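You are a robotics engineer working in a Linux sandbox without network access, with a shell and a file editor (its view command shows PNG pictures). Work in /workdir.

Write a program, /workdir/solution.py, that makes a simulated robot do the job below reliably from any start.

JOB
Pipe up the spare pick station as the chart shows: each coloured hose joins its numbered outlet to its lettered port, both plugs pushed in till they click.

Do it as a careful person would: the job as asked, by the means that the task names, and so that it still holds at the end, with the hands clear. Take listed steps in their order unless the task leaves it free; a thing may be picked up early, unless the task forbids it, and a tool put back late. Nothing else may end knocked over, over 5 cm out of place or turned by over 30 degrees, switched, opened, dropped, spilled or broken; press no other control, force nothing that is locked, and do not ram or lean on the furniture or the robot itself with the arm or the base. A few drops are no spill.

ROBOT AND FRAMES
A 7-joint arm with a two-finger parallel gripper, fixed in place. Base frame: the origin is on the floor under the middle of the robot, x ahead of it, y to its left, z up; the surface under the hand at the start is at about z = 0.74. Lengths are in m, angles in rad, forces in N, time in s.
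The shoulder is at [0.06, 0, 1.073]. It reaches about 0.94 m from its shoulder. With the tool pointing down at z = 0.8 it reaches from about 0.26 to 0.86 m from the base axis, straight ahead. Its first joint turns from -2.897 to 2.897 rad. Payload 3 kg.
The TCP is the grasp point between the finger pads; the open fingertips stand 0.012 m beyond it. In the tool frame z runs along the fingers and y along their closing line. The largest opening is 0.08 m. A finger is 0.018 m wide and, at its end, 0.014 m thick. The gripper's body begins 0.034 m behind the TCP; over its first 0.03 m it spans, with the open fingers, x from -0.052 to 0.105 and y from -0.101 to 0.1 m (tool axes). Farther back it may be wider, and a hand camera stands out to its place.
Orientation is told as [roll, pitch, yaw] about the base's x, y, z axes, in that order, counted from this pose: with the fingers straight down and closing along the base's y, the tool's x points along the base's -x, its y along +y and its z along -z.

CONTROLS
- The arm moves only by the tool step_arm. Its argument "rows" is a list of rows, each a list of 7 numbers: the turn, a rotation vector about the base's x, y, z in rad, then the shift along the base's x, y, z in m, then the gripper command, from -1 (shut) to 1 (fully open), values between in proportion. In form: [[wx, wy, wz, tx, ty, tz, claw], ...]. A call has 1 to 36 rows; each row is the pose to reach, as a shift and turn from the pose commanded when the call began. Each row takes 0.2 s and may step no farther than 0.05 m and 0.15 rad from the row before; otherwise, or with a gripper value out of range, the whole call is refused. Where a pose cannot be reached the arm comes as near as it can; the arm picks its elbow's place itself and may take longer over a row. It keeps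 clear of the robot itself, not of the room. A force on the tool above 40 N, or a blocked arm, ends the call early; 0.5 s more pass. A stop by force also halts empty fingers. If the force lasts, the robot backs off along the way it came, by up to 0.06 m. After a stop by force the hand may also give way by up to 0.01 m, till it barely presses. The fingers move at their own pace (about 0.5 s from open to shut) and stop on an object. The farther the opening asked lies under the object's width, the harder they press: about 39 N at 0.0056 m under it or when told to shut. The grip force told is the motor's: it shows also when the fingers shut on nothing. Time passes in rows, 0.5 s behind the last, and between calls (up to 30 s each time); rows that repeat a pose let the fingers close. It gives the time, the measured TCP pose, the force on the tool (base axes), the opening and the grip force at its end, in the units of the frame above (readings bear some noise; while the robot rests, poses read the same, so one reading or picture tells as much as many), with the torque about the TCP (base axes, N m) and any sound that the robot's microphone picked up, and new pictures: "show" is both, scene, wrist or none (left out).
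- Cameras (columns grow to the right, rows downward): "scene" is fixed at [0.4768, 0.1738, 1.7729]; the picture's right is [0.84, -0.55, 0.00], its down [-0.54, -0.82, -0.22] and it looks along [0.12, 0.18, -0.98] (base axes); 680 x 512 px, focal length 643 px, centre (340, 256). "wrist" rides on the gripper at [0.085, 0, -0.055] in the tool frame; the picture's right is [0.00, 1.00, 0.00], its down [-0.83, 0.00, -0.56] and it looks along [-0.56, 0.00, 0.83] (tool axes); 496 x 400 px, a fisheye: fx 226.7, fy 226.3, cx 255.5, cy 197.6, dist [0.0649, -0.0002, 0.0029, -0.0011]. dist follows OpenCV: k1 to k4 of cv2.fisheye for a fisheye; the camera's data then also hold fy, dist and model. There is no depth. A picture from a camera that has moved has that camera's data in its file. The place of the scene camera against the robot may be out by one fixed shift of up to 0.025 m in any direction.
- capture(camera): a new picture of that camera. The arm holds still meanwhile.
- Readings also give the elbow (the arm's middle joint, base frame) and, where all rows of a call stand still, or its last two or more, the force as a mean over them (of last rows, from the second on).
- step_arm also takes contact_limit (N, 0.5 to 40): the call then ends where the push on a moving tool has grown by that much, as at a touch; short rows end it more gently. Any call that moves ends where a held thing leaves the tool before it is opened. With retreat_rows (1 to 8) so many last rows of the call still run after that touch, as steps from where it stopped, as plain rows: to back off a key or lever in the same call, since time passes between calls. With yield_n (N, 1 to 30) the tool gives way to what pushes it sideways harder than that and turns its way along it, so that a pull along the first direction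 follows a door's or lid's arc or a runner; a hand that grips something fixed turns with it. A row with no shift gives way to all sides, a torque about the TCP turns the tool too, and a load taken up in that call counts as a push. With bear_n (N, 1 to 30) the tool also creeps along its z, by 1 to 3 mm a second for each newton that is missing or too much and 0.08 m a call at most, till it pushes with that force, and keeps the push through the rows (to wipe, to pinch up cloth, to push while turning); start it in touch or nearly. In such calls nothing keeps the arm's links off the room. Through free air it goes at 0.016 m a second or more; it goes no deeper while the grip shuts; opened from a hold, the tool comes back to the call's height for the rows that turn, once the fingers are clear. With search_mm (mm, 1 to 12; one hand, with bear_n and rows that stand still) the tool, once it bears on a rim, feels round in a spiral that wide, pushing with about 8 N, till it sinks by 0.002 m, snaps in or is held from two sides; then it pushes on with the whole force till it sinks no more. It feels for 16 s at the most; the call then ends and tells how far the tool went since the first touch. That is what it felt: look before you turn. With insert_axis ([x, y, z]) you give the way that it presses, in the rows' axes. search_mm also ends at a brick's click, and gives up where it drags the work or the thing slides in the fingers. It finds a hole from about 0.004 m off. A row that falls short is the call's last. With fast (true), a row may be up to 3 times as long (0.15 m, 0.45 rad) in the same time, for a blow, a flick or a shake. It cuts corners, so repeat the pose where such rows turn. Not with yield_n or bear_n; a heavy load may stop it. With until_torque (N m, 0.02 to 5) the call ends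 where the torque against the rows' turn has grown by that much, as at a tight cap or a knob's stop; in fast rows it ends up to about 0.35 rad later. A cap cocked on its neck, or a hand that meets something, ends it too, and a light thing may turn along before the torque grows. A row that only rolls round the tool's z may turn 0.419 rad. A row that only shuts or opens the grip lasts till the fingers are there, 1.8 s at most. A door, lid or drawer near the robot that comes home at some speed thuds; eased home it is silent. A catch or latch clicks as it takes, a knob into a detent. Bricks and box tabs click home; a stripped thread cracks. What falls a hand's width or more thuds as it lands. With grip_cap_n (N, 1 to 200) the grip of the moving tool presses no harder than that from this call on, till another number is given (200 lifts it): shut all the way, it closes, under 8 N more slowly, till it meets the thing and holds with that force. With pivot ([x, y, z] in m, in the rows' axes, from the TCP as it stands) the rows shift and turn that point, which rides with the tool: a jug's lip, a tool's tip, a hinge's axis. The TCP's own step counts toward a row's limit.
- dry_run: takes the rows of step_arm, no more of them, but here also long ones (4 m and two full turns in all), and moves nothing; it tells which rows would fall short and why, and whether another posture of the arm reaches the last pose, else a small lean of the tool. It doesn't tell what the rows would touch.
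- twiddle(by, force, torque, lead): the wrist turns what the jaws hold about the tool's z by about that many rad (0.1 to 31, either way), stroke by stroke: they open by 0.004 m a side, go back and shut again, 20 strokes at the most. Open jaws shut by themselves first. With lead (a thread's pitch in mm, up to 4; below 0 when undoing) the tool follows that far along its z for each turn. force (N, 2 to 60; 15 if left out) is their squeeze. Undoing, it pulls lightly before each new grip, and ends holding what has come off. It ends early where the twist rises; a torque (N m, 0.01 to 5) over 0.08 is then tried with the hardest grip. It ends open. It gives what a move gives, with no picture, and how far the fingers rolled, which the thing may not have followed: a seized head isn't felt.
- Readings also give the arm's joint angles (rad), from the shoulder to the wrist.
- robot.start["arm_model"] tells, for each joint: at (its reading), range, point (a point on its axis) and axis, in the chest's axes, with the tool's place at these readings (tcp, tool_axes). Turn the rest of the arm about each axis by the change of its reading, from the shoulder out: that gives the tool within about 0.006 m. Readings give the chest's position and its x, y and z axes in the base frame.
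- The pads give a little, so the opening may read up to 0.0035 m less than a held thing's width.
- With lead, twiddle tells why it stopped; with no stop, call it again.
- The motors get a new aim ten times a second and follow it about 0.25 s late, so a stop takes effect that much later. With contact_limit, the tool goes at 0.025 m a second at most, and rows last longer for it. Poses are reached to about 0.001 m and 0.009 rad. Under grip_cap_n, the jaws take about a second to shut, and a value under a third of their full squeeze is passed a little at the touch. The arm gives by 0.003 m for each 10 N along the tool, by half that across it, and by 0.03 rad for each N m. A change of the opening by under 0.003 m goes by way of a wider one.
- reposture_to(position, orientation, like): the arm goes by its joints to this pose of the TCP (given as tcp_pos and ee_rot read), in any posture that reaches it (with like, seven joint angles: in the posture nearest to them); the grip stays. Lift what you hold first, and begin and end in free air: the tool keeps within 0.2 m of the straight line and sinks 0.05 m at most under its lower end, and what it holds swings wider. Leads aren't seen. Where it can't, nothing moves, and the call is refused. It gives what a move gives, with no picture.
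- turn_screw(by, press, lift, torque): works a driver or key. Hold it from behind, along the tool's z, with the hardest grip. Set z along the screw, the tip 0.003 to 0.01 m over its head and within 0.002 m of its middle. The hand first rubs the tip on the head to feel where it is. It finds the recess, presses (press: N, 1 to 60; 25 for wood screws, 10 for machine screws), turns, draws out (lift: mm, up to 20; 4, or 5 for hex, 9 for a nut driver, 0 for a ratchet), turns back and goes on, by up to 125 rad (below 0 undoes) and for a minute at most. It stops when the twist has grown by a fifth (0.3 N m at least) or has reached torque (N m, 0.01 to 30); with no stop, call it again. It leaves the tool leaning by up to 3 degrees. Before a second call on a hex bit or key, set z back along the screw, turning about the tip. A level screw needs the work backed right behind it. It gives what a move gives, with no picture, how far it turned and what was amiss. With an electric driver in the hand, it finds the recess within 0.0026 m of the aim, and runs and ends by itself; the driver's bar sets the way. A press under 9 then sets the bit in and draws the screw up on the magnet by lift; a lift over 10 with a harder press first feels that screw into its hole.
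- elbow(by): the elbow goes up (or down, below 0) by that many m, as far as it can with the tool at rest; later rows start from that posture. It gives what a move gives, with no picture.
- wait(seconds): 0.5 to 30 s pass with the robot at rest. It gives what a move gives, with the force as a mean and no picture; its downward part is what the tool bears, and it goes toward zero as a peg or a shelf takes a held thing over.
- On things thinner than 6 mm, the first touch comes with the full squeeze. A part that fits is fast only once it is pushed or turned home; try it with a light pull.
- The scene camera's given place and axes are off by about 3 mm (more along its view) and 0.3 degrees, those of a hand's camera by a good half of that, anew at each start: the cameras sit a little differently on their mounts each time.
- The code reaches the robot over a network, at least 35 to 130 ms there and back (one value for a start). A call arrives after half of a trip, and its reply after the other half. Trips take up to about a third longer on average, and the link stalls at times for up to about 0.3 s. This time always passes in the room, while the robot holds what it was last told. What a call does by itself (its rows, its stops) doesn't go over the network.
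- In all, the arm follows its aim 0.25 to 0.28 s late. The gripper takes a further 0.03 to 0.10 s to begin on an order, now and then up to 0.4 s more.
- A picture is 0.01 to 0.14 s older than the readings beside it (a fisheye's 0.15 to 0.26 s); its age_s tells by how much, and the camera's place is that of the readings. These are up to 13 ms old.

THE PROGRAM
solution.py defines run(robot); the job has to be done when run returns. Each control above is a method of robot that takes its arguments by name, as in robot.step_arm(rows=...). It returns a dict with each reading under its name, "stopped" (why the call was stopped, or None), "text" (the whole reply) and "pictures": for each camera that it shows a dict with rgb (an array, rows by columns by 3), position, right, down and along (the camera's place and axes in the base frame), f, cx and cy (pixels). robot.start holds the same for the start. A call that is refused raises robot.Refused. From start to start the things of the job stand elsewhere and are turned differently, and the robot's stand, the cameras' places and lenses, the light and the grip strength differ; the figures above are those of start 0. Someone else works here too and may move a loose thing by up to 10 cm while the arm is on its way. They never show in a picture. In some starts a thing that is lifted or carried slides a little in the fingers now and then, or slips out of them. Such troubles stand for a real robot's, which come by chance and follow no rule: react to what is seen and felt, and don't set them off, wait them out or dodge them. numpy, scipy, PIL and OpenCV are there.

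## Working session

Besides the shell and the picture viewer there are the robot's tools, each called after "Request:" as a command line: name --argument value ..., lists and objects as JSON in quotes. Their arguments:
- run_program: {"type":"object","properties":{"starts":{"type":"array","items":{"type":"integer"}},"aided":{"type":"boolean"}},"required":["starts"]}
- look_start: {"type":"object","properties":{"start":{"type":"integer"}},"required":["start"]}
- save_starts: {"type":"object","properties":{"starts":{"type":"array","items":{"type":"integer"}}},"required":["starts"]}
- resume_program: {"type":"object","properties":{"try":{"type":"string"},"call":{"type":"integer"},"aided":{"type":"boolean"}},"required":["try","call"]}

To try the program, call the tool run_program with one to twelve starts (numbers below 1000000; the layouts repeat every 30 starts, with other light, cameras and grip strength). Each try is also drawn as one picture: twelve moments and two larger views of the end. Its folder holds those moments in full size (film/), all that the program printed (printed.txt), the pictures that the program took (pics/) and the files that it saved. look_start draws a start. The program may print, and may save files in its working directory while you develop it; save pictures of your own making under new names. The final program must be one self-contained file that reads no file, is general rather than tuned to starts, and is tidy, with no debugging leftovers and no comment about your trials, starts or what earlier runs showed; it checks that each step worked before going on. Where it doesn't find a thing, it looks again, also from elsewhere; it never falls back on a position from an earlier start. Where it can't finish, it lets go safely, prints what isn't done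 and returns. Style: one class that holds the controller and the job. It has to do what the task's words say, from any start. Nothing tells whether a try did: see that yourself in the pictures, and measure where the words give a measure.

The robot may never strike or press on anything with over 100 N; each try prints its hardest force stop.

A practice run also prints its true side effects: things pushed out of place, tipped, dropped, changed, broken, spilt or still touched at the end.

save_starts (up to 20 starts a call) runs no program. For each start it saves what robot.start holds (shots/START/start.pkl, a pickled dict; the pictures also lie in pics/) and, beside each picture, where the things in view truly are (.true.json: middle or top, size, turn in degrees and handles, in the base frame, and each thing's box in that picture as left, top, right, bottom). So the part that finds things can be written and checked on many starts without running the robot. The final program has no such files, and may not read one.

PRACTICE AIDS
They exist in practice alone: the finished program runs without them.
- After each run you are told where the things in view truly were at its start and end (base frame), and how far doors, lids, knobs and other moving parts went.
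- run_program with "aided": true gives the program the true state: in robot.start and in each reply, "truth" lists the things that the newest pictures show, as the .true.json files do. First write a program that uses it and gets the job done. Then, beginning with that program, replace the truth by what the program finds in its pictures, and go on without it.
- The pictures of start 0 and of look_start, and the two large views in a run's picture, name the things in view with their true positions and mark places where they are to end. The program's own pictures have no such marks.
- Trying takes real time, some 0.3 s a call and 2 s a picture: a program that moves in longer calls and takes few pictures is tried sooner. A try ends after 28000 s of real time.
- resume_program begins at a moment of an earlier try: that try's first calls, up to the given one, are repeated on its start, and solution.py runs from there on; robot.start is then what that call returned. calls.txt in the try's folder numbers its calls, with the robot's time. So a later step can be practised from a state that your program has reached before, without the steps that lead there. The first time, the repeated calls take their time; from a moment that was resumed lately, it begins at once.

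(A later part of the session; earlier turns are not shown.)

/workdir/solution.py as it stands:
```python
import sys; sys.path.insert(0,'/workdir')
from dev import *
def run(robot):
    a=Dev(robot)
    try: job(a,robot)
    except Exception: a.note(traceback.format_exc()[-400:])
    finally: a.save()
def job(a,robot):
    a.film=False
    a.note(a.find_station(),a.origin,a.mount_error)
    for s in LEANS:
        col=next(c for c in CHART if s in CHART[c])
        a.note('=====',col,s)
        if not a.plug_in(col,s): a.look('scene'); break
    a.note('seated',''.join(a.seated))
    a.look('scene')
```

```bash
cd /workdir && wc -l core.py dev.py solution.py && sed -n 1,420p core.py
```

```text
 1065 core.py
   67 dev.py
   16 solution.py
 1148 total
"""Pipes up the pick station: five hoses, each from its outlet to its port."""
import itertools

import cv2
import numpy as np
from scipy.optimize import least_squares
from scipy.spatial.transform import Rotation

# The station in its own frame: u to the right, v toward the chart, z above the floor.
LABEL_Z = 0.7502
SOCKETS = {
    "1": (-0.080, 0.05, 0.7993), "2": (-0.040, 0.05, 0.7993), "3": (0.0, 0.05, 0.7993),
    "4": (0.040, 0.05, 0.7993), "5": (0.080, 0.05, 0.7993),
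    "A": (-0.130, -0.05, 0.7972), "B": (-0.075, -0.05, 0.7972), "C": (0.0, -0.05, 0.7911),
    "D": (0.070, -0.05, 0.7932), "E": (0.110, -0.05, 0.7932),
}
HOLES = np.array(list(SOCKETS.values()))
LABELS = np.array([(u, v - 0.033, LABEL_Z) for u, v, _ in HOLES])

TABLE_Z = 0.740
# What the hand has to keep clear of, in the same frame: (u from, u to, v from, v to, top).
PLATE = (-0.165, 0.165, -0.103, 0.106, 0.750)
FIXTURES = [
    PLATE, (-0.370, 0.900, -0.165, 0.600, TABLE_Z),
    (-0.105, 0.105, 0.033, 0.095, 0.786), (-0.122, 0.122, 0.042, 0.058, 0.776),
    (-0.146, -0.035, -0.066, -0.034, 0.785), (-0.015, 0.035, -0.066, -0.034, 0.777),
    (0.055, 0.148, -0.066, -0.034, 0.779), (-0.900, -0.395, -0.300, 0.600, 0.778),
    (-0.900, -0.470, -0.200, 0.600, 0.850), (0.440, 0.900, -0.165, 0.000, 0.792),
    (0.460, 0.900, 0.000, 0.600, 0.850),
]
CHART_WIDTH, CHART_SLOPE, CHART_TOP = 0.42, 0.5, 1.01

# The hand in the tool frame: (half width, outline in x and z). The fingers are added by their opening.
HAND_PARTS = [
    (0.101, [(-0.021, -0.034), (0.021, -0.034), (0.030, -0.107), (-0.030, -0.107)]),
    (0.012, [(-0.030, -0.046), (-0.052, -0.046), (-0.052, -0.086), (-0.030, -0.086)]),
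    (0.014, [(0.073, -0.063), (0.097, -0.047), (0.112, -0.070), (0.088, -0.087)]),
    (0.045, [(-0.045, -0.107), (0.045, -0.107), (0.060, -0.300), (-0.060, -0.300)]),
]
FINGER_CORNER = np.array([0.009, 0.0, 0.012])
FINGER_OUTLINE = [(-0.009, 0.012), (0.009, 0.012), (0.009, -0.034), (-0.009, -0.034)]

# A plug along its axis, measured from the middle of its coloured body: (from, to, radius).
NOSE, BODY, COLLAR = (0.010, 0.022, 0.003), (-0.010, 0.010, 0.0062), (-0.017, -0.010, 0.0045)
STUB = (-0.024, -0.017, 0.002)
LYING_Z = TABLE_Z + 0.006
TINTS = {"blue": (-0.63, -0.01, 0.64), "red": (0.75, -0.35, -0.40),
         "green": (-0.40, 0.52, -0.12), "yellow": (0.52, 0.31, -0.83)}

METAL, HIGH = -0.4, 7.0
SLANTS = np.radians([44, 51])
CHART = {"blue": "1B", "red": "2A", "green": "E3", "yellow": "D4", "black": "5C"}
LEANS = {"1": 45, "2": 45, "A": 320, "B": 315, "D": 285, "E": 300, "3": 45, "4": 45, "5": 45, "C": 290}
SURVEYS = [(0.24, 0.03), (-0.24, 0.03), (0.10, 0.13), (0.20, -0.08), (-0.20, -0.08), (-0.10, 0.13)]
ATTEMPTS = 10
MAP_CELL = 0.001
MAP_US, MAP_VS = np.arange(-0.46, 0.52, MAP_CELL), np.arange(-0.22, 0.40, MAP_CELL)
ON_TABLE = ((MAP_US > -0.365) & (MAP_US < 0.43) & (MAP_VS > -0.16)[:, None]
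            & ((abs(MAP_US) > 0.17) | (abs(MAP_VS) > 0.11)[:, None]))
TRAILS = {"1": 190, "2": 165, "D": 22, "E": 5, "5": -12}
GRIP = 0.0075
PLUG_WIDTHS = (0.008, 0.0135)
AJAR = 0.019
TRAIL = 0.21
HANG = 0.065
TOUCHDOWN = 0.28
CRUISE_Z = 1.0
PROBES = sorted(((0.0018 * (i + j % 2 / 2), 0.0016 * j) for i in range(-4, 4) for j in (-1, 0, 1)),
                key=lambda probe: np.hypot(probe[0] - 0.0001, 2.5 * probe[1]))[:13]
YAW_MIDDLE = np.radians(20)

UP = np.array([0.0, 0.0, 1.0])
SHOULDER = np.array([0.06, 0.0, 1.073])
TOOL_DOWN = np.diag([-1.0, 1.0, -1.0])
CAMERA_AT = np.array([0.085, 0.0, -0.055])
CAMERA_ALONG = np.array([-0.56, 0.0, 0.828])


def unit(v):
    v = np.asarray(v, float)
    return v / np.maximum(np.linalg.norm(v, axis=-1, keepdims=True), 1e-12)


def turn(vector):
    return Rotation.from_rotvec(vector).as_matrix()


def turn_between(first, second):
    return Rotation.from_matrix(second @ first.T).as_rotvec()


def heading(angle):
    return np.array([np.cos(angle), np.sin(angle), 0.0])


def tool_axes(yaw, tilt):
    """Fingers down, then tipped toward the heading yaw; the camera is on the side away from it."""
    return turn([0, 0, yaw]) @ turn([0, -tilt, 0]) @ TOOL_DOWN


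def wrap(angle):
    return (angle + np.pi) % (2 * np.pi) - np.pi


def bearing(place):
    """The direction in which a place lies from the shoulder."""
    return np.arctan2(place[1], place[0] - SHOULDER[0])


def yaw_and_tilt(place, axes):
    """A tool pose as a yaw within the wrist's range, followed by a rotation vector that tips the fingers."""
    rotation = axes @ TOOL_DOWN
    *_, z, w = Rotation.from_matrix(rotation).as_quat()
    middle = bearing(place) + YAW_MIDDLE
    yaw = middle + wrap(2 * np.arctan2(z, w) - middle)
    return yaw, turn_between(np.eye(3), turn(-yaw * UP) @ rotation)


def yaw_margin(place, axes):
    """How far a pose is from the yaw at which the wrist has to go round the other way."""
    return np.pi - abs(yaw_and_tilt(place, axes)[0] - bearing(place) - YAW_MIDDLE)


def upright(place, axes, height):
    """The pose over a place with the fingers straight down, drawn in as far as the arm's length asks."""
    reach = 0.088 + np.sqrt(0.69 ** 2 - (height - 0.866) ** 2)
    spot = (place - SHOULDER) * [1, 1, 0]
    spot = SHOULDER + spot * min(1.0, reach / np.linalg.norm(spot))
    yaw = np.clip(yaw_and_tilt(place, axes)[0], bearing(place) - 1.95, bearing(place) + 3.52)
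    return np.r_[spot[:2], height], turn(yaw * UP) @ TOOL_DOWN


def sidelong(place, axes):
    """A tipped pose swung away from pointing outward, to where the wrist can follow the tipping."""
    return turn(max(1.48 + bearing(place) - yaw_and_tilt(place, axes)[0], 0) * UP) @ axes


def shell(outline, left, right, gap=0.006):
    """Points all over the rim of an outline in x and z, drawn out along y."""
    corners = np.array(outline)
    rim = np.vstack([np.linspace(a, b, 2 + int(np.linalg.norm(b - a) / gap))
                     for a, b in zip(corners, np.roll(corners, -1, 0))])
    return np.array([(x, y, z) for y in np.linspace(left, right, 2 + int(abs(right - left) / gap)) for x, z in rim])


HAND = np.vstack([shell(outline, -half, half) for half, outline in HAND_PARTS])
FINGER = shell(FINGER_OUTLINE, 0, 0.014, 0.003)
FINGER[:, 1] *= np.interp(FINGER[:, 2], [-0.022, -0.006], [1.86, 1.0])


def project(view, points):
    """Pixel places of points in the base frame; those behind the camera land outside the picture."""
    c = (np.asarray(points, float) - view["position"]) @ view["axes"].T
    if view["dist"] is None:
        scale = 1.0 / np.maximum(c[..., 2], 1e-4)
    else:
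        radius = np.maximum(np.hypot(c[..., 0], c[..., 1]), 1e-9)
        angle = np.minimum(np.arctan2(radius, c[..., 2]), 1.9)
        scale = angle * np.polyval([*view["dist"][::-1], 1.0], angle ** 2) / radius
    return c[..., :2] * scale[..., None] * view["focal"] + view["centre"]


def sample(view, points, image=None):
    """The picture's values at a grid of points."""
    pixels = project(view, points).astype(np.float32)
    source = view["rgb"] if image is None else image
    return cv2.remap(source, pixels[..., 0], pixels[..., 1], cv2.INTER_LINEAR)


def grid(origin, across, along, xs, ys):
    return origin + xs[None, :, None] * across + ys[:, None, None] * along


def peak(score):
    """Column and row of a score map's top, to a fraction of a cell; None if it lies on the rim."""
    j, i = np.unravel_index(score.argmax(), score.shape)
    if not (0 < i < score.shape[1] - 1 and 0 < j < score.shape[0] - 1):
        return None
    shift = [0.5 * (a - c) / min(a - 2 * b + c, -1e-9) for a, b, c in (score[j, i - 1:i + 2], score[j - 1:j + 2, i])]
    return np.array([i, j]) + shift


def paint(patch, colour, cell):
    """How much of each pixel (0 to 1) is of a hose's colour; cell is a pixel's size in m."""
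    if colour == "black":
        bright = patch.max(2) + 2
        size = 2 * int(0.011 / cell) + 1
        ground = cv2.morphologyEx(cv2.blur(bright, (size // 5, size // 5)), cv2.MORPH_CLOSE, np.ones((size, size)))
        return np.clip((0.92 - bright / ground) / 0.6, 0, 1)
    shade = np.log(patch + 4)
    chroma = shade - shade.mean(2, keepdims=True)
    tint = np.array(TINTS[colour], np.float32)
    strength = chroma @ tint / np.linalg.norm(tint)
    likeness = strength / (np.linalg.norm(chroma, axis=2) + 1e-3)
    return np.clip(strength / np.linalg.norm(tint), 0, 1) * np.clip((likeness - 0.8) / 0.12, 0, 1)


class PipeUp:
    def __init__(self, robot):
        self.robot = robot
        self.now = robot.start
        self.aim = (self.position, self.axes)
        self.opening = 0.08
        self.mount_error = np.zeros(6)
        self.origin = None
        self.frame = None
        self.chart = None
        self.seated = {}
        self.clutter = np.zeros(ON_TABLE.shape, np.uint8)
        self.room_maps = [np.ones(ON_TABLE.shape)] * 2
        self.held = None
        self.clicked = False
        self.failed_grasps = []
        self.used_spots = []

    # ------------------------------------------------------------------ motion

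    @property
    def position(self):
        return np.array(self.now["tcp_pos"], float)

    @property
    def axes(self):
        return Rotation.from_euler("xyz", self.now["ee_rot"]).as_matrix() @ TOOL_DOWN

    @property
    def force(self):
        return np.array(self.now.get("mean force", self.now["ft_force"]), float)

    def rows(self, poses):
        start, start_axes = self.aim
        claw = float(np.clip(self.opening / 0.04 - 1, -1, 1))
        rows, last = [], np.zeros(3)
        for place, axes in poses:
            short = turn_between(start_axes, axes)
            last = min(short, short - 2 * np.pi * unit(short), key=lambda vector: np.linalg.norm(vector - last))
            rows.append([*last.tolist(), *(place - start).tolist(), claw])
        return rows

    def send(self, poses, **options):
        """One call of step_arm through the given poses. Tells whether it ran to its end."""
        self.step(poses, **options)
        self.aim = poses[-1]
        free = np.linalg.norm(self.force) < 2.5
        if free and not self.now["stopped"] and np.linalg.norm(self.position - self.aim[0]) > 0.002:
            self.step([self.aim])
        arrived = not self.now["stopped"] and not (free and np.linalg.norm(self.position - self.aim[0]) > 0.015)
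        if free or self.now["stopped"]:
            self.aim = (self.position, self.axes)
        return arrived

    def step(self, poses, **options):
        self.now = self.robot.step_arm(rows=self.rows(poses), **options)
        heard = str(self.now.get("heard"))
        self.clicked = (self.clicked or "snap" in heard) and "pop" not in heard

    def path(self, waypoints, step, swing):
        """Poses through the waypoints that never turn the wrist past its end stop."""
        poses, place = [], self.aim[0]
        yaw, tilt = yaw_and_tilt(*self.aim)
        for goal, goal_axes in waypoints:
            goal_yaw, goal_tilt = yaw_and_tilt(goal, goal_axes)
            angle = np.hypot(goal_yaw - yaw, np.linalg.norm(goal_tilt - tilt))
            count = int(np.ceil(max(np.linalg.norm(goal - place) / step, angle / swing) - 1e-6))
            for k in np.linspace(0, 1, count + 1)[1:]:
                axes = turn((yaw + k * (goal_yaw - yaw)) * UP) @ turn(tilt + k * (goal_tilt - tilt)) @ TOOL_DOWN
                poses.append((place + k * (goal - place), axes))
            place, yaw, tilt = goal, goal_yaw, goal_tilt
        return poses or [self.aim]

    def reaches(self, waypoints):
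        return "would fall short" not in self.robot.dry_run(rows=self.rows(self.path(waypoints, 0.3, 0.6)[:36]))

    def follow(self, waypoints, step=0.034, swing=0.11, rest=0, **options):
        poses = self.path(waypoints, step, swing)
        poses += [poses[-1]] * rest
        return all(self.send(poses[k:k + 24], **options) for k in range(0, len(poses), 24))

    def go(self, place, axes=None, **options):
        return self.follow([(np.asarray(place, float), self.aim[1] if axes is None else axes)], **options)

    def set_opening(self, opening, rows=3, **options):
        self.opening = opening
        self.send([self.aim] * rows, **options)

    def over(self, place, axes, near=0.1):
        """Waypoints to a pose; a long way or a wide turn is made upright, at a height that clears the hoses."""
        start, start_axes = self.aim
        swing = abs(yaw_and_tilt(start, start_axes)[0] - yaw_and_tilt(place, axes)[0])
        if np.linalg.norm((place - start)[:2]) < near and swing < 0.7:
            return [(place, axes)]
        height = max(start[2], place[2], CRUISE_Z)
        return [(np.r_[start[:2], max(start[2], 0.93)], start_axes), upright(start, start_axes, height),
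                upright(place, axes, height), (np.r_[place[:2], max(place[2], 0.93)], axes), (place, axes)]

    def straighten(self):
        """Rises and brings a swung-out elbow or a flipped wrist back to the plain posture."""
        joints = self.now["joint angles"]
        if abs(joints[2]) < 0.45 and abs(joints[4]) < 1.2 and joints[5] > 0:
            return
        self.go(np.r_[self.aim[0][:2], max(self.aim[0][2], CRUISE_Z + 0.04)])
        place, axes = upright(*self.aim, self.aim[0][2])
        like = [bearing(place), 0.2, 0.0, 2.0, 0.0, 0.9, bearing(place) - yaw_and_tilt(place, axes)[0]]
        try:
            self.now = self.robot.reposture_to(
                position=place.tolist(), like=[float(angle) for angle in like],
                orientation=Rotation.from_matrix(axes @ TOOL_DOWN).as_euler("xyz").tolist())
            self.aim = (self.position, self.axes)
        except self.robot.Refused:
            self.debug("refused")

    def clearance(self, place, axes, opening, floor=TABLE_Z):
        """How near the hand at this pose comes to anything rigid; the fingers may go down to the floor given."""
        boxes = FIXTURES + [(u - 0.008, u + 0.008, v - 0.008, v + 0.008, z) for u, v, z in HOLES]
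        boxes += [(u - 0.005, u + 0.005, v - 0.005, v + 0.005, z + 0.028) for u, v, z in map(SOCKETS.get, self.seated)]
        finger = FINGER + [0, opening / 2, 0]
        points = place + np.vstack([HAND, finger, finger * [1, -1, 1]]) @ axes.T
        across, back, z = ((points - self.chart[0]) @ self.chart[1]).T
        gaps = [np.max([(CHART_SLOPE * z - back) / np.hypot(1, CHART_SLOPE), z + TABLE_Z - CHART_TOP,
                        abs(across) - CHART_WIDTH / 2], axis=0).min() - 0.008]
        u, v, z = self.to_station(points).T
        for left, right, front, back, top in boxes:
            outside = np.array([np.maximum(left - u, u - right), np.maximum(front - v, v - back), z - top])
            gap = np.linalg.norm(np.maximum(outside, 0), axis=0) + np.minimum(outside.max(0), 0)
            gaps.append(gap[:len(HAND) if top <= floor else None].min())
        return min(gaps)

    # ----------------------------------------------------------------- cameras

    def view_of(self, picture):
        axes = Rotation.from_matrix([picture["right"], picture["down"], picture["along"]]).as_matrix()
        fisheye = picture.get("model") == "fisheye"
        rgb = np.asarray(picture["rgb"], np.float32)
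        shade = np.log(rgb[rgb.min(2) >= np.median(rgb.min(2))] + 4)
        cast = np.exp(np.median(shade - shade.mean(1, keepdims=True), axis=0))
        view = {"rgb": rgb / cast, "given": (np.array(picture["position"], float), axes),
                "focal": np.array([picture["f"], picture.get("fy", picture["f"])], float),
                "centre": np.array([picture["cx"], picture["cy"]], float),
                "dist": np.array(picture["dist"], float) if fisheye else None,
                "tool": (self.position, self.axes), "width": self.now["gripper_width"]}
        return self.remount(view, self.mount_error if fisheye else np.zeros(6))

    @staticmethod
    def remount(view, error):
        place, axes = view["given"]
        return {**view, "position": place + axes.T @ error[:3], "axes": turn(error[3:]) @ axes}

    def look(self, camera="wrist"):
        return self.view_of(self.robot.capture(camera=camera)["pictures"][camera])

    def look_at(self, target, distance, yaw, tilt):
        axes = tool_axes(yaw, tilt)
        self.go(target - axes @ (CAMERA_ALONG * distance + CAMERA_AT), axes, rest=2)
        return self.look()

    # ----------------------------------------------------------------- station

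    def to_base(self, points):
        return self.origin + np.asarray(points, float) @ self.frame.T

    def to_station(self, points):
        return (np.asarray(points, float) - self.origin) @ self.frame

    @staticmethod
    def spot_station(view):
        """Where the pattern of ten white labels fits the picture best: score (0 to 1), x, y, yaw."""
        cell = 0.002
        xs, ys = np.arange(0.0, 1.0, cell), np.arange(-0.7, 0.8, cell)
        shade = np.log(sample(view, grid(UP * LABEL_Z, heading(0), heading(np.pi / 2), xs, ys)).min(2) + 12)
        radius = np.hypot(*np.mgrid[-9:10, -9:10]) * cell
        label, ground = (radius >= 0.006) & (radius <= 0.0105), (radius >= 0.0145) & (radius <= 0.018)
        kernel = (label / label.sum() - ground / ground.sum()).astype(np.float32)
        response = np.clip(cv2.filter2D(shade, -1, kernel) / 0.6, -0.5, 1.0)
        best = (-1.0, 0.0, 0.0, 0.0)
        for yaw in np.radians(np.arange(-179.0, 180.0, 2.0)):
            offsets = np.rint(LABELS @ turn([0, 0, yaw]).T / cell).astype(int)
            score = sum(np.roll(response, (-dy, -dx), (0, 1)) for dx, dy, _ in offsets) / len(offsets)
            j, i = np.unravel_index(score.argmax(), score.shape)
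            best = max(best, (float(score[j, i]), xs[i], ys[j], yaw))
        return best

    def sight_mark(self, view, mark, is_label, reach):
        """The pixel at which a label or a socket's hole near the station point mark is seen, or None."""
        cell = 0.0004
        half = 34 if is_label else 16
        y, x = np.mgrid[-half:half + 1, -half:half + 1] * cell
        if is_label:
            size = np.maximum(abs(x), abs(y))
            bright, dark = (size > 0.009) & (size <= 0.011), (size > 0.011) & (size < 0.013)
        else:
            size = np.hypot(x, y)
            bright, dark = (size > 0.0035) & (size < 0.0058), size < 0.003
        kernel = (bright / bright.sum() - dark / dark.sum()).astype(np.float32)
        margin = int(reach / cell)
        steps = np.arange(-half - margin, half + margin + 1) * cell
        centre = self.to_base(mark)
        patch = sample(view, grid(centre, self.frame[:, 0], self.frame[:, 1], steps, steps)).mean(2)
        score = cv2.matchTemplate(patch, kernel, cv2.TM_CCORR)
        top = peak(score)
        if top is None or patch.min() < 1 or score.max() < 0.25 * patch.mean():
            return None
        return project(view, centre + self.frame[:, :2] @ (top - margin) * cell)

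    def fit_station(self, views):
        """Fits the station's place and the hand camera's mounting error to the labels and holes seen."""
        marks = np.vstack([LABELS, HOLES])
        state = np.r_[self.origin, np.arctan2(self.frame[1, 0], self.frame[0, 0]), self.mount_error]
        for reach in (0.008, 0.004, 0.003):
            seen = []
            for view in views:
                mounted = self.remount(view, state[4:])
                pixels = {k: self.sight_mark(mounted, mark, k < len(LABELS), reach) for k, mark in enumerate(marks)}
                pixels = {k: pixel for k, pixel in pixels.items() if pixel is not None}
                if pixels:
                    seen.append((view, marks[list(pixels)], np.array(list(pixels.values()))))

            def misfit(x):
                errors = [project(self.remount(view, x[4:]), x[:3] + points @ turn([0, 0, x[3]]).T) - pixels
                          for view, points, pixels in seen]
                return np.concatenate([*map(np.ravel, errors), 0.3 * x[4:] / 0.003, [0.3 * x[2] / 0.001]])
```

```bash
cd /workdir && sed -n 420,800p core.py
```

```text
                return np.concatenate([*map(np.ravel, errors), 0.3 * x[4:] / 0.003, [0.3 * x[2] / 0.001]])

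            fit = least_squares(misfit, state, loss="cauchy", f_scale=0.4, x_scale=0.001)
            state = fit.x
            self.origin, self.frame = state[:3], turn([0, 0, state[3]])
        self.mount_error = state[4:]
        return int((np.linalg.norm(fit.fun[:-7].reshape(-1, 2), axis=1) < 0.8).sum())

    def find_station(self):
        views = [self.view_of(picture) for picture in self.now["pictures"].values()]
        _, x, y, yaw = max(map(self.spot_station, views))
        self.origin, self.frame = np.array([x, y, 0.0]), turn([0, 0, yaw])
        ahead = np.arctan2(y, x - 0.06)
        first = self.look_at(self.to_base([0, 0, 0.77]), 0.28, ahead, -0.3)
        _, x, y, yaw = self.spot_station(first)
        self.origin, self.frame = np.array([x, y, 0.0]), turn([0, 0, yaw])
        views = [first]
        for u, distance, twist, tilt in ((0.05, 0.21, -1.2, -0.2), (0, 0.18, 0.0, 0.1), (0, 0.18, 0.8, -0.3), (0, 0.21, 2.0, 0.0)):
            views.append(self.look_at(self.to_base([u, 0, 0.77]), distance, ahead + twist, tilt))
        marks = self.fit_station(views)
        return marks, self.fit_chart([self.overlook(u, 0.11) for u in (-0.08, 0.08)])

    def fit_chart(self, views):
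        """Finds the chart by the edge along its foot. Gives the share of that edge that was seen."""
        cell = 0.002
        xs, ys = np.arange(-0.5, 0.5, cell), np.arange(0.17, 0.40, cell)
        step = np.float32(np.repeat([-1, 1], 5) / 5)[:, None]
        best = (-1.0, None)
        for angle in np.radians(np.arange(-24, 25.0)):
            axes = self.frame @ turn(angle * UP)
            points = grid(self.to_base(TABLE_Z * UP), axes[:, 0], axes[:, 1], xs, ys)
            edges = [cv2.filter2D(np.log(sample(view, points).mean(2) + 8), -1, step)
                     * (cv2.erode(sample(view, points, self.free_sight(view)), np.ones((11, 3))) > 0.99) for view in views]
            edge = np.tanh(np.max(edges, axis=0) / 0.25)
            score = cv2.blur(edge, (int(CHART_WIDTH / cell), 1), borderType=cv2.BORDER_CONSTANT)
            cell_at = np.unravel_index(score.argmax(), score.shape)
            best = max(best, (score.max(), (points[cell_at], axes)), key=lambda entry: entry[0])
        self.chart = best[1]
        return best[0]

    # ------------------------------------------------------------------- plugs

    def free_sight(self, view):
        """A mask of a wrist picture that leaves out the fingers and, once it is found, the chart."""
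        place, axes = view["tool"]
        mask = np.ones(view["rgb"].shape[:2], np.float32)
        mask[int(project(view, place + axes @ FINGER_CORNER)[1]) - 5:] = 0
        if self.chart is not None:
            rim = shell([(-0.5, 0), (0.5, 0), (0.5, 1), (-0.5, 1)], 0, 0, 0.1)
            rim = rim[:len(rim) // 2] @ [[CHART_WIDTH + 0.01, 0, 0], [0, 0, 0], np.array([0, CHART_SLOPE, 1]) * (CHART_TOP - TABLE_Z)]
            cv2.fillPoly(mask, [np.int32(project(view, self.chart[0] + rim @ self.chart[1].T))], 0)
        return mask

    def table_map(self, view, colour, height):
        """Where a colour is seen on a level plane."""
        points = grid(self.to_base([0, 0, height]), self.frame[:, 0], self.frame[:, 1], MAP_US, MAP_VS)
        return np.float32(paint(sample(view, points), colour, MAP_CELL) * sample(view, points, self.free_sight(view)))

    def spot_plugs(self, view, colour):
        """Plugs of a colour that seem to lie on the table: (score, middle, axis toward the nose), best first."""
        cover = self.table_map(view, colour, LYING_Z)
        blobs = cv2.GaussianBlur(cover, (0, 0), 4) - cv2.GaussianBlur(cover, (0, 0), 12)
        rows, columns = np.nonzero(ON_TABLE & (blobs > 0.18) & (blobs == cv2.dilate(blobs, np.ones((13, 13)))))
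        angles = np.radians(np.arange(0, 360, 6.0))
        along, across = np.meshgrid(np.arange(-32, 26.0), np.arange(-13, 14.0), indexing="ij")
        cos, sin = np.cos(angles)[:, None, None], np.sin(angles)[:, None, None]
        dx, dy = (np.float32(d.reshape(len(angles), -1)) for d in (along * cos - across * sin, along * sin + across * cos))
        side = abs(across)
        body, flanks = (abs(along) <= 8) & (side <= 4), (abs(along) <= 10) & (side >= 9)
        nose, shoulders = (along >= 14) & (side <= 6), (along <= -13) & (side >= 7)
        found = []
        for row, column in zip(rows, columns):
            seen = cv2.remap(cover, dx + np.float32(column), dy + np.float32(row), cv2.INTER_LINEAR)
            seen = seen.reshape(-1, *along.shape)
            hose = seen[:, :12, 9:18].max(2).mean(1)
            score = (0.7 * seen[:, body].mean(1) + 0.5 * np.minimum(hose, 0.6) - seen[:, flanks].mean(1)
                     - 0.7 * seen[:, nose].mean(1) - 0.5 * seen[:, shoulders].mean(1))
            k = score.argmax()
            middle = self.to_base([MAP_US[column], MAP_VS[row], LYING_Z])
            found.append((float(score[k]), middle, self.frame @ heading(angles[k])))
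        return sorted((plug for plug in found if plug[0] > 0.4), key=lambda plug: -plug[0])

    @staticmethod
    def draw_plug(eye, plane, metal, middle, axis):
        """A plug as seen from eye on a square patch (centre, axes, cell, half): its body is 1, its ends are metal."""
        centre, axes, cell, half = plane
        fine = 3
        canvas = np.zeros((fine * (2 * half + 1),) * 2, np.float32)
        side = unit(np.cross(axis, axes[2]))
        angles = np.linspace(0, 2 * np.pi, 16, endpoint=False)[:, None]
        ring = np.cos(angles) * side + np.sin(angles) * np.cross(axis, side)
        level = (eye - middle) @ axis
        shades = {NOSE: metal, BODY: 1.0, COLLAR: metal, STUB: 1.0 if metal else 0.0}
        for part in sorted(shades, key=lambda part: -max(part[0] - level, level - part[1])):
            rays = (np.vstack([middle + end * axis + part[2] * ring for end in part[:2]]) - eye) @ axes.T
            spots = rays[:, :2] / rays[:, 2:] * np.linalg.norm(centre - eye) / cell
            corners = np.rint(((spots + half) * fine + (fine - 1) / 2) * 16).astype(np.int32)
            cv2.fillConvexPoly(canvas, cv2.convexHull(corners), shades[part], cv2.LINE_8, 4)
        return cv2.resize(canvas, (2 * half + 1,) * 2, interpolation=cv2.INTER_AREA)

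    def fit_plug(self, views, colour, middle, axis, keep_height=False):
        """Fits a plug's pose to its outline in the views: middle, axis and the worst view's likeness (1 is good)."""
        cell, half = 0.0005, 56
        steps = np.arange(-half, half + 1) * cell
        black = colour == "black"
        metal = METAL if black else 0.0
        patches = []
        for view in views:
            ray = unit(middle - view["position"])
            right = unit(np.cross(view["axes"][1], ray))
            axes = np.array([right, np.cross(ray, right), ray])
            patch = sample(view, grid(middle, axes[0], axes[1], steps, steps))
            cover = np.float32(-np.log(patch.mean(2) + 8) if black else paint(patch, colour, cell))
            patches.append((view["position"], (middle, axes, cell, half), cover))
        side = unit(np.cross(UP, axis))
        top = np.cross(axis, side)

        def pose(x):
            x = x * ([1, 1, 0, 1, 0] if keep_height else 1)
            return middle + x[:3] * 0.001, unit(axis + 0.05 * (x[3] * side + x[4] * top))

        def soft(image, width):
            """Blurs a patch; for a black plug it also takes out what is as smooth as a shadow."""
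            image = cv2.GaussianBlur(image, (0, 0), width)
            return image - cv2.GaussianBlur(image, (0, 0), HIGH) if black else image

        def compare(x, soften, masks):
            return [(soft(self.draw_plug(eye, plane, metal, *pose(x)), np.hypot(soften, 1.2))[mask], soft(cover, soften)[mask])
                    for (eye, plane, cover), mask in zip(patches, masks)]

        def misfit(x, soften, masks):
            errors = [drawn * (drawn @ seen) / (drawn @ drawn + 1e-6) - seen for drawn, seen in compare(x, soften, masks)]
            return np.concatenate([*errors, 0.1 * x[2:]])

        x = np.zeros(5)
        for soften, rim in ((4.0, 27), (1.0, 13)):
            masks = [cv2.dilate(self.draw_plug(eye, plane, float(black), *pose(x)), np.ones((rim, rim))) > 0.5
                     for eye, plane, _ in patches]
            for _ in range(6):
                slopes = np.array([(misfit(x + d, soften, masks) - misfit(x - d, soften, masks)) / 0.8
                                   for d in 0.4 * np.eye(5)])
                change = -np.linalg.solve(slopes @ slopes.T + 0.01 * np.eye(5), slopes @ misfit(x, soften, masks))
                x = x + np.clip(change, -3, 3)
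                if abs(change).max() < 0.08:
                    break
        likeness = min(np.corrcoef(drawn, seen)[0, 1] if min(drawn.std(), seen.std()) > 0.02 else 0.0
                       for drawn, seen in compare(x, 1.0, masks))
        return *pose(x), float(likeness) / (0.75 if black else 1.0)

    # -------------------------------------------------------------- finding

    def outward(self, degrees):
        """The level direction at this angle in the station's frame: 0 is to the right, 90 toward the chart."""
        return self.frame @ heading(np.radians(degrees))

    def pointing(self, degrees, tilt):
        """Tool axes with the camera toward this direction of the station; a tilt above 0 lowers the camera."""
        return self.frame @ tool_axes(np.radians(degrees + 180), tilt)

    def overlook(self, u, v):
        """A picture from above of the table round a place."""
        axes = self.pointing(0 if u > 0 else 180, -0.45)
        place = self.to_base([u, v, TABLE_Z]) - axes @ (CAMERA_ALONG * 0.32 + CAMERA_AT)
        self.opening = AJAR
        self.straighten()
        self.follow(self.over(place, axes), rest=1)
        return self.look()

    def survey(self, colour, u, v):
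        """Looks at the table round a place, and notes where hoses of other colours lie."""
        view = self.overlook(u, v)
        hoses = {name: np.uint8(self.table_map(view, name, TABLE_Z + 0.003) > (0.4 if name in TINTS else 0.6)) for name in CHART}
        hoses["black"] &= 1 - cv2.dilate(sum(hoses[name] for name in TINTS).clip(0, 1), np.ones((11, 11)))
        taken = sum((hoses[name] for name in CHART if name != colour and CHART[name][1] not in self.seated), 0 * hoses[colour])
        fresh = (abs(MAP_US - u - 0.05 * np.sign(u)) < 0.16) & (abs(MAP_VS - v) < 0.25)[:, None]
        self.clutter[fresh] = (ON_TABLE & (taken > 0))[fresh]
        plugs = cv2.morphologyEx(self.clutter, cv2.MORPH_OPEN, cv2.getStructuringElement(cv2.MORPH_ELLIPSE, (9, 9)))
        self.room_maps = [np.minimum(cv2.distanceTransform(1 - things, cv2.DIST_L2, 3) * MAP_CELL, 1)
                          for things in (self.clutter, plugs)]
        return view

    def room(self, points):
        """How near points on the table come to the hoses of other colours, and how near to their plugs."""
        columns, rows = np.rint((self.to_station(points)[:, :2] - [MAP_US[0], MAP_VS[0]]) / MAP_CELL).astype(int).T
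        cells = np.clip(rows, 0, len(MAP_VS) - 1), np.clip(columns, 0, len(MAP_US) - 1)
        return [room_map[cells].min(initial=1.0) for room_map in self.room_maps]

    def loose_plugs(self, colour, side):
        """Yields the loose plugs of a colour as (middle, axis), looking from one place after the other."""
        tried = []
        for u, v in SURVEYS:
            view = self.survey(colour, u * side, v)
            plugs = []
            for _, middle, axis in self.spot_plugs(view, colour)[:6]:
                middle, axis, likeness = self.fit_plug([view], colour, middle, axis, keep_height=True)
                if likeness > 0.72 and all(np.linalg.norm(middle - other) > 0.015 for other in tried):
                    plugs.append((middle, axis))
            self.debug("plugs", colour, u * side, v, [(self.to_station(m)[:2], (a @ self.frame)[:2]) for m, a in plugs])
            for plug in sorted(plugs, key=lambda plug: (min(self.awkwardness(*plug), 1), self.to_station(plug[0])[1])):
                plug = self.measure(colour, *plug)
                if plug is not None:
                    tried.append(plug[0])
                    yield plug

    def awkwardness(self, middle, axis, slant=SLANTS[0]):
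        """How hard it is to take a plug that lies so at a slant: 0 is easy, and from 1 on it is not to be tried."""
        place, axes = self.grasp_pose(middle, axis, slant)
        outward = axes[:, 2] @ heading(bearing(place))
        from_hoses, from_plugs = self.finger_room(place, axes)
        return max(np.interp(self.clearance(place, axes, AJAR), [-0.1, 0.003, 0.012], [10, 1, 0]),
                   np.interp(outward, [0.41, 0.57, 1.0], [0, 1, 3]),
                   np.interp(yaw_margin(place, axes), [0, 0.3, 0.5], [2, 1, 0]),
                   np.interp(from_hoses, [0, 0.001, 0.012], [1.5, 0.8, 0]),
                   np.interp(from_plugs, [0, 0.005, 0.02], [2, 1, 0]))

    def finger_room(self, place, axes):
        """How far the tips of the fingers, standing ajar, are from other hoses and from their plugs."""
        tips = [(x, side * (AJAR / 2 + y), 0.012) for x in (-0.008, 0, 0.008) for y in (-0.003, 0.002, 0.007, 0.012)
                for side in (-1, 1)]
        tips = place + np.array(tips) @ axes.T
        return self.room(tips[tips[:, 2] < TABLE_Z + 0.005])[0], self.room(tips[tips[:, 2] < TABLE_Z + 0.013])[1]

    def rank_spots(self, spots):
        """Sorts spots (middle, axis, cost) by how well a plug that lies there can be picked up for plugging."""
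        def cost(spot):
            middle, axis, extra = spot
            u, v, _ = self.to_station(middle + 0.02 * axis)
            from_hoses, from_plugs = self.room(middle + np.outer([-0.018, -0.006, 0.006, 0.018], axis))
            crowded = max(0.02 - from_hoses, 0) / 0.02 + max(0.05 - from_plugs, 0) / 0.02
            awkward = sum(self.awkwardness(middle, turn(spring * UP) @ axis) for spring in (-0.2, 0, 0.2))
            used = sum(np.linalg.norm(middle - other) < 0.02 for other in self.used_spots)
            return extra + awkward + crowded + used + max(-0.12 - v, -0.345 - u, u - 0.40, 0) / 0.015

        return [spot[:2] for spot in sorted(spots, key=cost)]

    def trail_spots(self, socket, wish):
        """Places for the free plug of a hose that hangs from a socket, about in the direction wish."""
        foot = np.r_[self.to_base(SOCKETS[socket])[:2], LYING_Z]
        return self.rank_spots([(foot + TRAIL * self.outward(wish + off), self.outward(wish + off), abs(off) / 60)
                                for off in range(-20, 21, 4)])

    def lane_spots(self, middle, axis):
        """Places beside the station for a plug of a loose hose, with the nose to the front."""
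        side = np.sign(self.to_station(middle)[0])
        spots = [(self.to_base([side * u, v, LYING_Z]), self.outward(nose)) for u in np.arange(0.23, 0.37, 0.015)
                 for v in (-0.10, -0.07, -0.04, 0.0) for nose in (235, 255, 270, 285, 305)]
        return self.rank_spots([(place, nose, np.linalg.norm(place - middle) / 0.2 + 1 - nose @ axis
                                 + (1 - nose @ self.outward(270))) for place, nose in spots])

    # --------------------------------------------------------------- picking

    @staticmethod
    def grasp_pose(middle, axis, slant, flip=False):
        """The tool's pose on a lying plug, with the fingers at the angle slant to the way its nose points."""
        top = unit(UP - axis * axis[2])
        z = np.cos(slant) * axis - np.sin(slant) * top
        x = (np.sin(slant) * axis + np.cos(slant) * top) * (-1 if flip else 1)
        lowest = FINGER_CORNER @ abs(np.array([x, 0 * x, z]) @ np.column_stack([top, UP]))
        place = middle - GRIP * np.cos(slant) / np.cos(SLANTS[0]) * axis + (lowest[0] - 0.005) * top
        place[2] = max(place[2], TABLE_Z + 0.0004 + lowest[1])
        return place, np.column_stack([x, np.cross(z, x), z])

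    def close_views(self, point, axis):
        """Two pictures from close by, to the left and to the right of something that lies along axis."""
        axes = upright(point, tool_axes(np.arctan2(axis[1], axis[0]) + np.pi, 0), CRUISE_Z)[1] @ turn([0, 0.26, 0])
        ahead = unit(axes[:, 0] * [1, 1, 0])
        self.opening = AJAR
        views = []
        for sideways in (0.055, -0.055):
            stand = np.r_[point[:2], max(point[2] + 0.08, 0.845)] - 0.01 * ahead + sideways * axes[:, 1]
            if abs(self.to_station(stand)[:2] / [0.17, 0.10]).max() < 1:
                stand[2] = max(stand[2], 0.89)
            stands = [stand + back * (0.5 * UP - self.outward(90)) for back in np.arange(0, 0.2, 0.02)]
            stand = next((stand for stand in stands if self.clearance(stand, axes, AJAR) > 0.008), stands[-1])
            self.follow(self.over(stand, axes, near=0.16), rest=1)
            views.append(self.look())
        return views

    def measure(self, colour, middle, axis):
        """Looks at a plug from close by. Gives its pose, or None if it is not there."""
        return self.locate(self.close_views(middle, axis), colour, middle, axis)

    def locate(self, views, colour, middle, axis):
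        """A plug's pose in two views, whether it lies flat or is held up by its hose, and whichever way it points."""
        poses = []
        for way in (axis, -axis):
            flat = self.fit_plug(views, colour, middle, way, keep_height=True)
            free = self.fit_plug(views, colour, *flat[:2])
            free = self.fit_plug(views, colour, *free[:2]) if free[0][2] > LYING_Z + 0.004 else free
            self.debug("measure", colour, flat, free)
            lifted = (free[0][2] > LYING_Z + 0.0025 or abs(free[1][2]) > 0.16) and free[2] > flat[2]
            poses.append(free if lifted else (flat[0], unit(flat[1] * [1, 1, 0]), flat[2]))
            if colour != "black" and poses[0][2] > 0.94:
                break
        middle, axis, likeness = max(poses, key=lambda pose: pose[2])
        middle[2] = max(middle[2], TABLE_Z + NOSE[2] - 0.02 * axis[2])
        return (middle, axis) if likeness > 0.75 else None

    def hose_holds(self, colour, middle, axis):
        """Follows the hose behind a plug in two views, and gives places to take it by: (point, axis, offset)."""
        views = self.close_views(middle - 0.085 * unit(axis * [1, 1, 0]), axis)
        covers = [np.float32(paint(view["rgb"], colour, 0.0007)) for view in views]
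        bends = 0.06 * np.array(list(itertools.product(range(-7, 8), repeat=2)))
        point, way = middle + COLLAR[0] * axis, axis
        holds = []
        for offset in COLLAR[0] - np.arange(0.01, 0.135, 0.01):
            side = unit(np.cross(UP, way))
            ways = unit(way + bends @ [side, np.cross(way, side)])
            points = point - ways[:, None] * np.linspace(0.003, 0.018, 6)[:, None]
            points[..., 2] = np.maximum(points[..., 2], TABLE_Z + STUB[2])
            seen = np.min([sample(view, points, cover) for view, cover in zip(views, covers)], axis=0).mean(1)
            k = np.argmax(seen - 0.1 * np.linalg.norm(bends, axis=1))
            if seen[k] < 0.2:
                break
            way = unit(point - points[k, -1])
            point = point - 0.01 * way
            holds.append((point - 0.002 * UP, way, offset))
        self.debug("hose", [self.to_station(hold[0]) for hold in holds[1::3]])
        return holds

    def gauge(self, colour):
        """How far the held plug has slid along its axis, by the ends of its coloured body; None if it isn't seen."""
        view = self.look()
        middle, axis = self.position + self.axes @ self.held[0], self.axes @ self.held[1]
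        cell = 0.00025
        lengths = np.arange(-0.030, 0.030, cell)
        facing = unit(view["position"] - middle)
        strip = sample(view, grid(middle + 0.005 * facing, self.axes[:, 1], axis, np.arange(-8, 9) * 0.0004, lengths))
        if colour == "black":
            cover = -np.log(strip.mean((1, 2)) + 8)
        else:
            cover = paint(strip, colour, cell).mean(1)
        ends = np.repeat([-1, 1, 0, 1, -1], [16, 16, 48, 16, 16]) / 32
        score = np.correlate(cover, ends)
        k = score.argmax()
        shift = lengths[k] + (len(ends) - 1) / 2 * cell
        self.debug("gauge", colour, shift, score[k])
        return shift if score[k] > 0.15 else None

    def holds(self):
        return PLUG_WIDTHS[0] < self.now["gripper_width"] < PLUG_WIDTHS[1]

    def failures(self, place, axes):
        """How often a grasp much like this one has failed."""
        return sum(np.linalg.norm(place - other) < 0.015 and np.linalg.norm(axes - other_axes) < 0.3
                   for other, other_axes in self.failed_grasps)

    def grab(self, place, axes, least=PLUG_WIDTHS[0]):
        """Shuts the fingers at the given pose of the tool. Tells whether they hold something of the right width."""
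        self.opening = AJAR
        height = 0.02 if np.linalg.norm(self.aim[0] - place) < 0.04 else 0.04
        if (self.follow(self.over(place + height * UP, axes, near=0.16))
                and self.follow([(place + rise * UP, axes) for rise in (0.005, 0.002, 0.0007, 0)], step=0.012, rest=1)
                and self.position[2] < place[2] + 0.004):
            self.set_opening(0.0)
            if least < self.now["gripper_width"] < PLUG_WIDTHS[1]:
                return True
        self.failed_grasps.append((place, axes))
        return False

    def pick(self, colour, middle, axis, slant):
        """Takes a plug at a slant, and grips it anew if it sits too far in or out. One that lies flat is pressed true."""
        for _ in range(3):
            place, axes = self.grasp_pose(middle, axis, slant)
            if not self.grab(place, axes):
                break
            flat = axis[2] == 0 and self.go(place - 0.0018 * UP, axes, rest=2)
            self.debug("flat", flat, self.position[2] - place[2], self.force)
            self.held = (self.axes.T @ (middle - self.position) * [1, 0, 1], unit(self.axes.T @ axis * [1, 0, 1]))
            self.go(place + 0.002 * UP, axes)
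            if not self.regauge(colour):
                break
            if abs(self.grip_error()) < (0.0025 if flat else 0.0035):
                return True
            middle = middle + self.grip_error() * unit(axis * [1, 1, 0])
            self.let_go(0.02 * UP)
        self.let_go(0.05 * UP)
        return False

    def grip_error(self):
        """How much farther than is best the held plug stands out of the fingers."""
```

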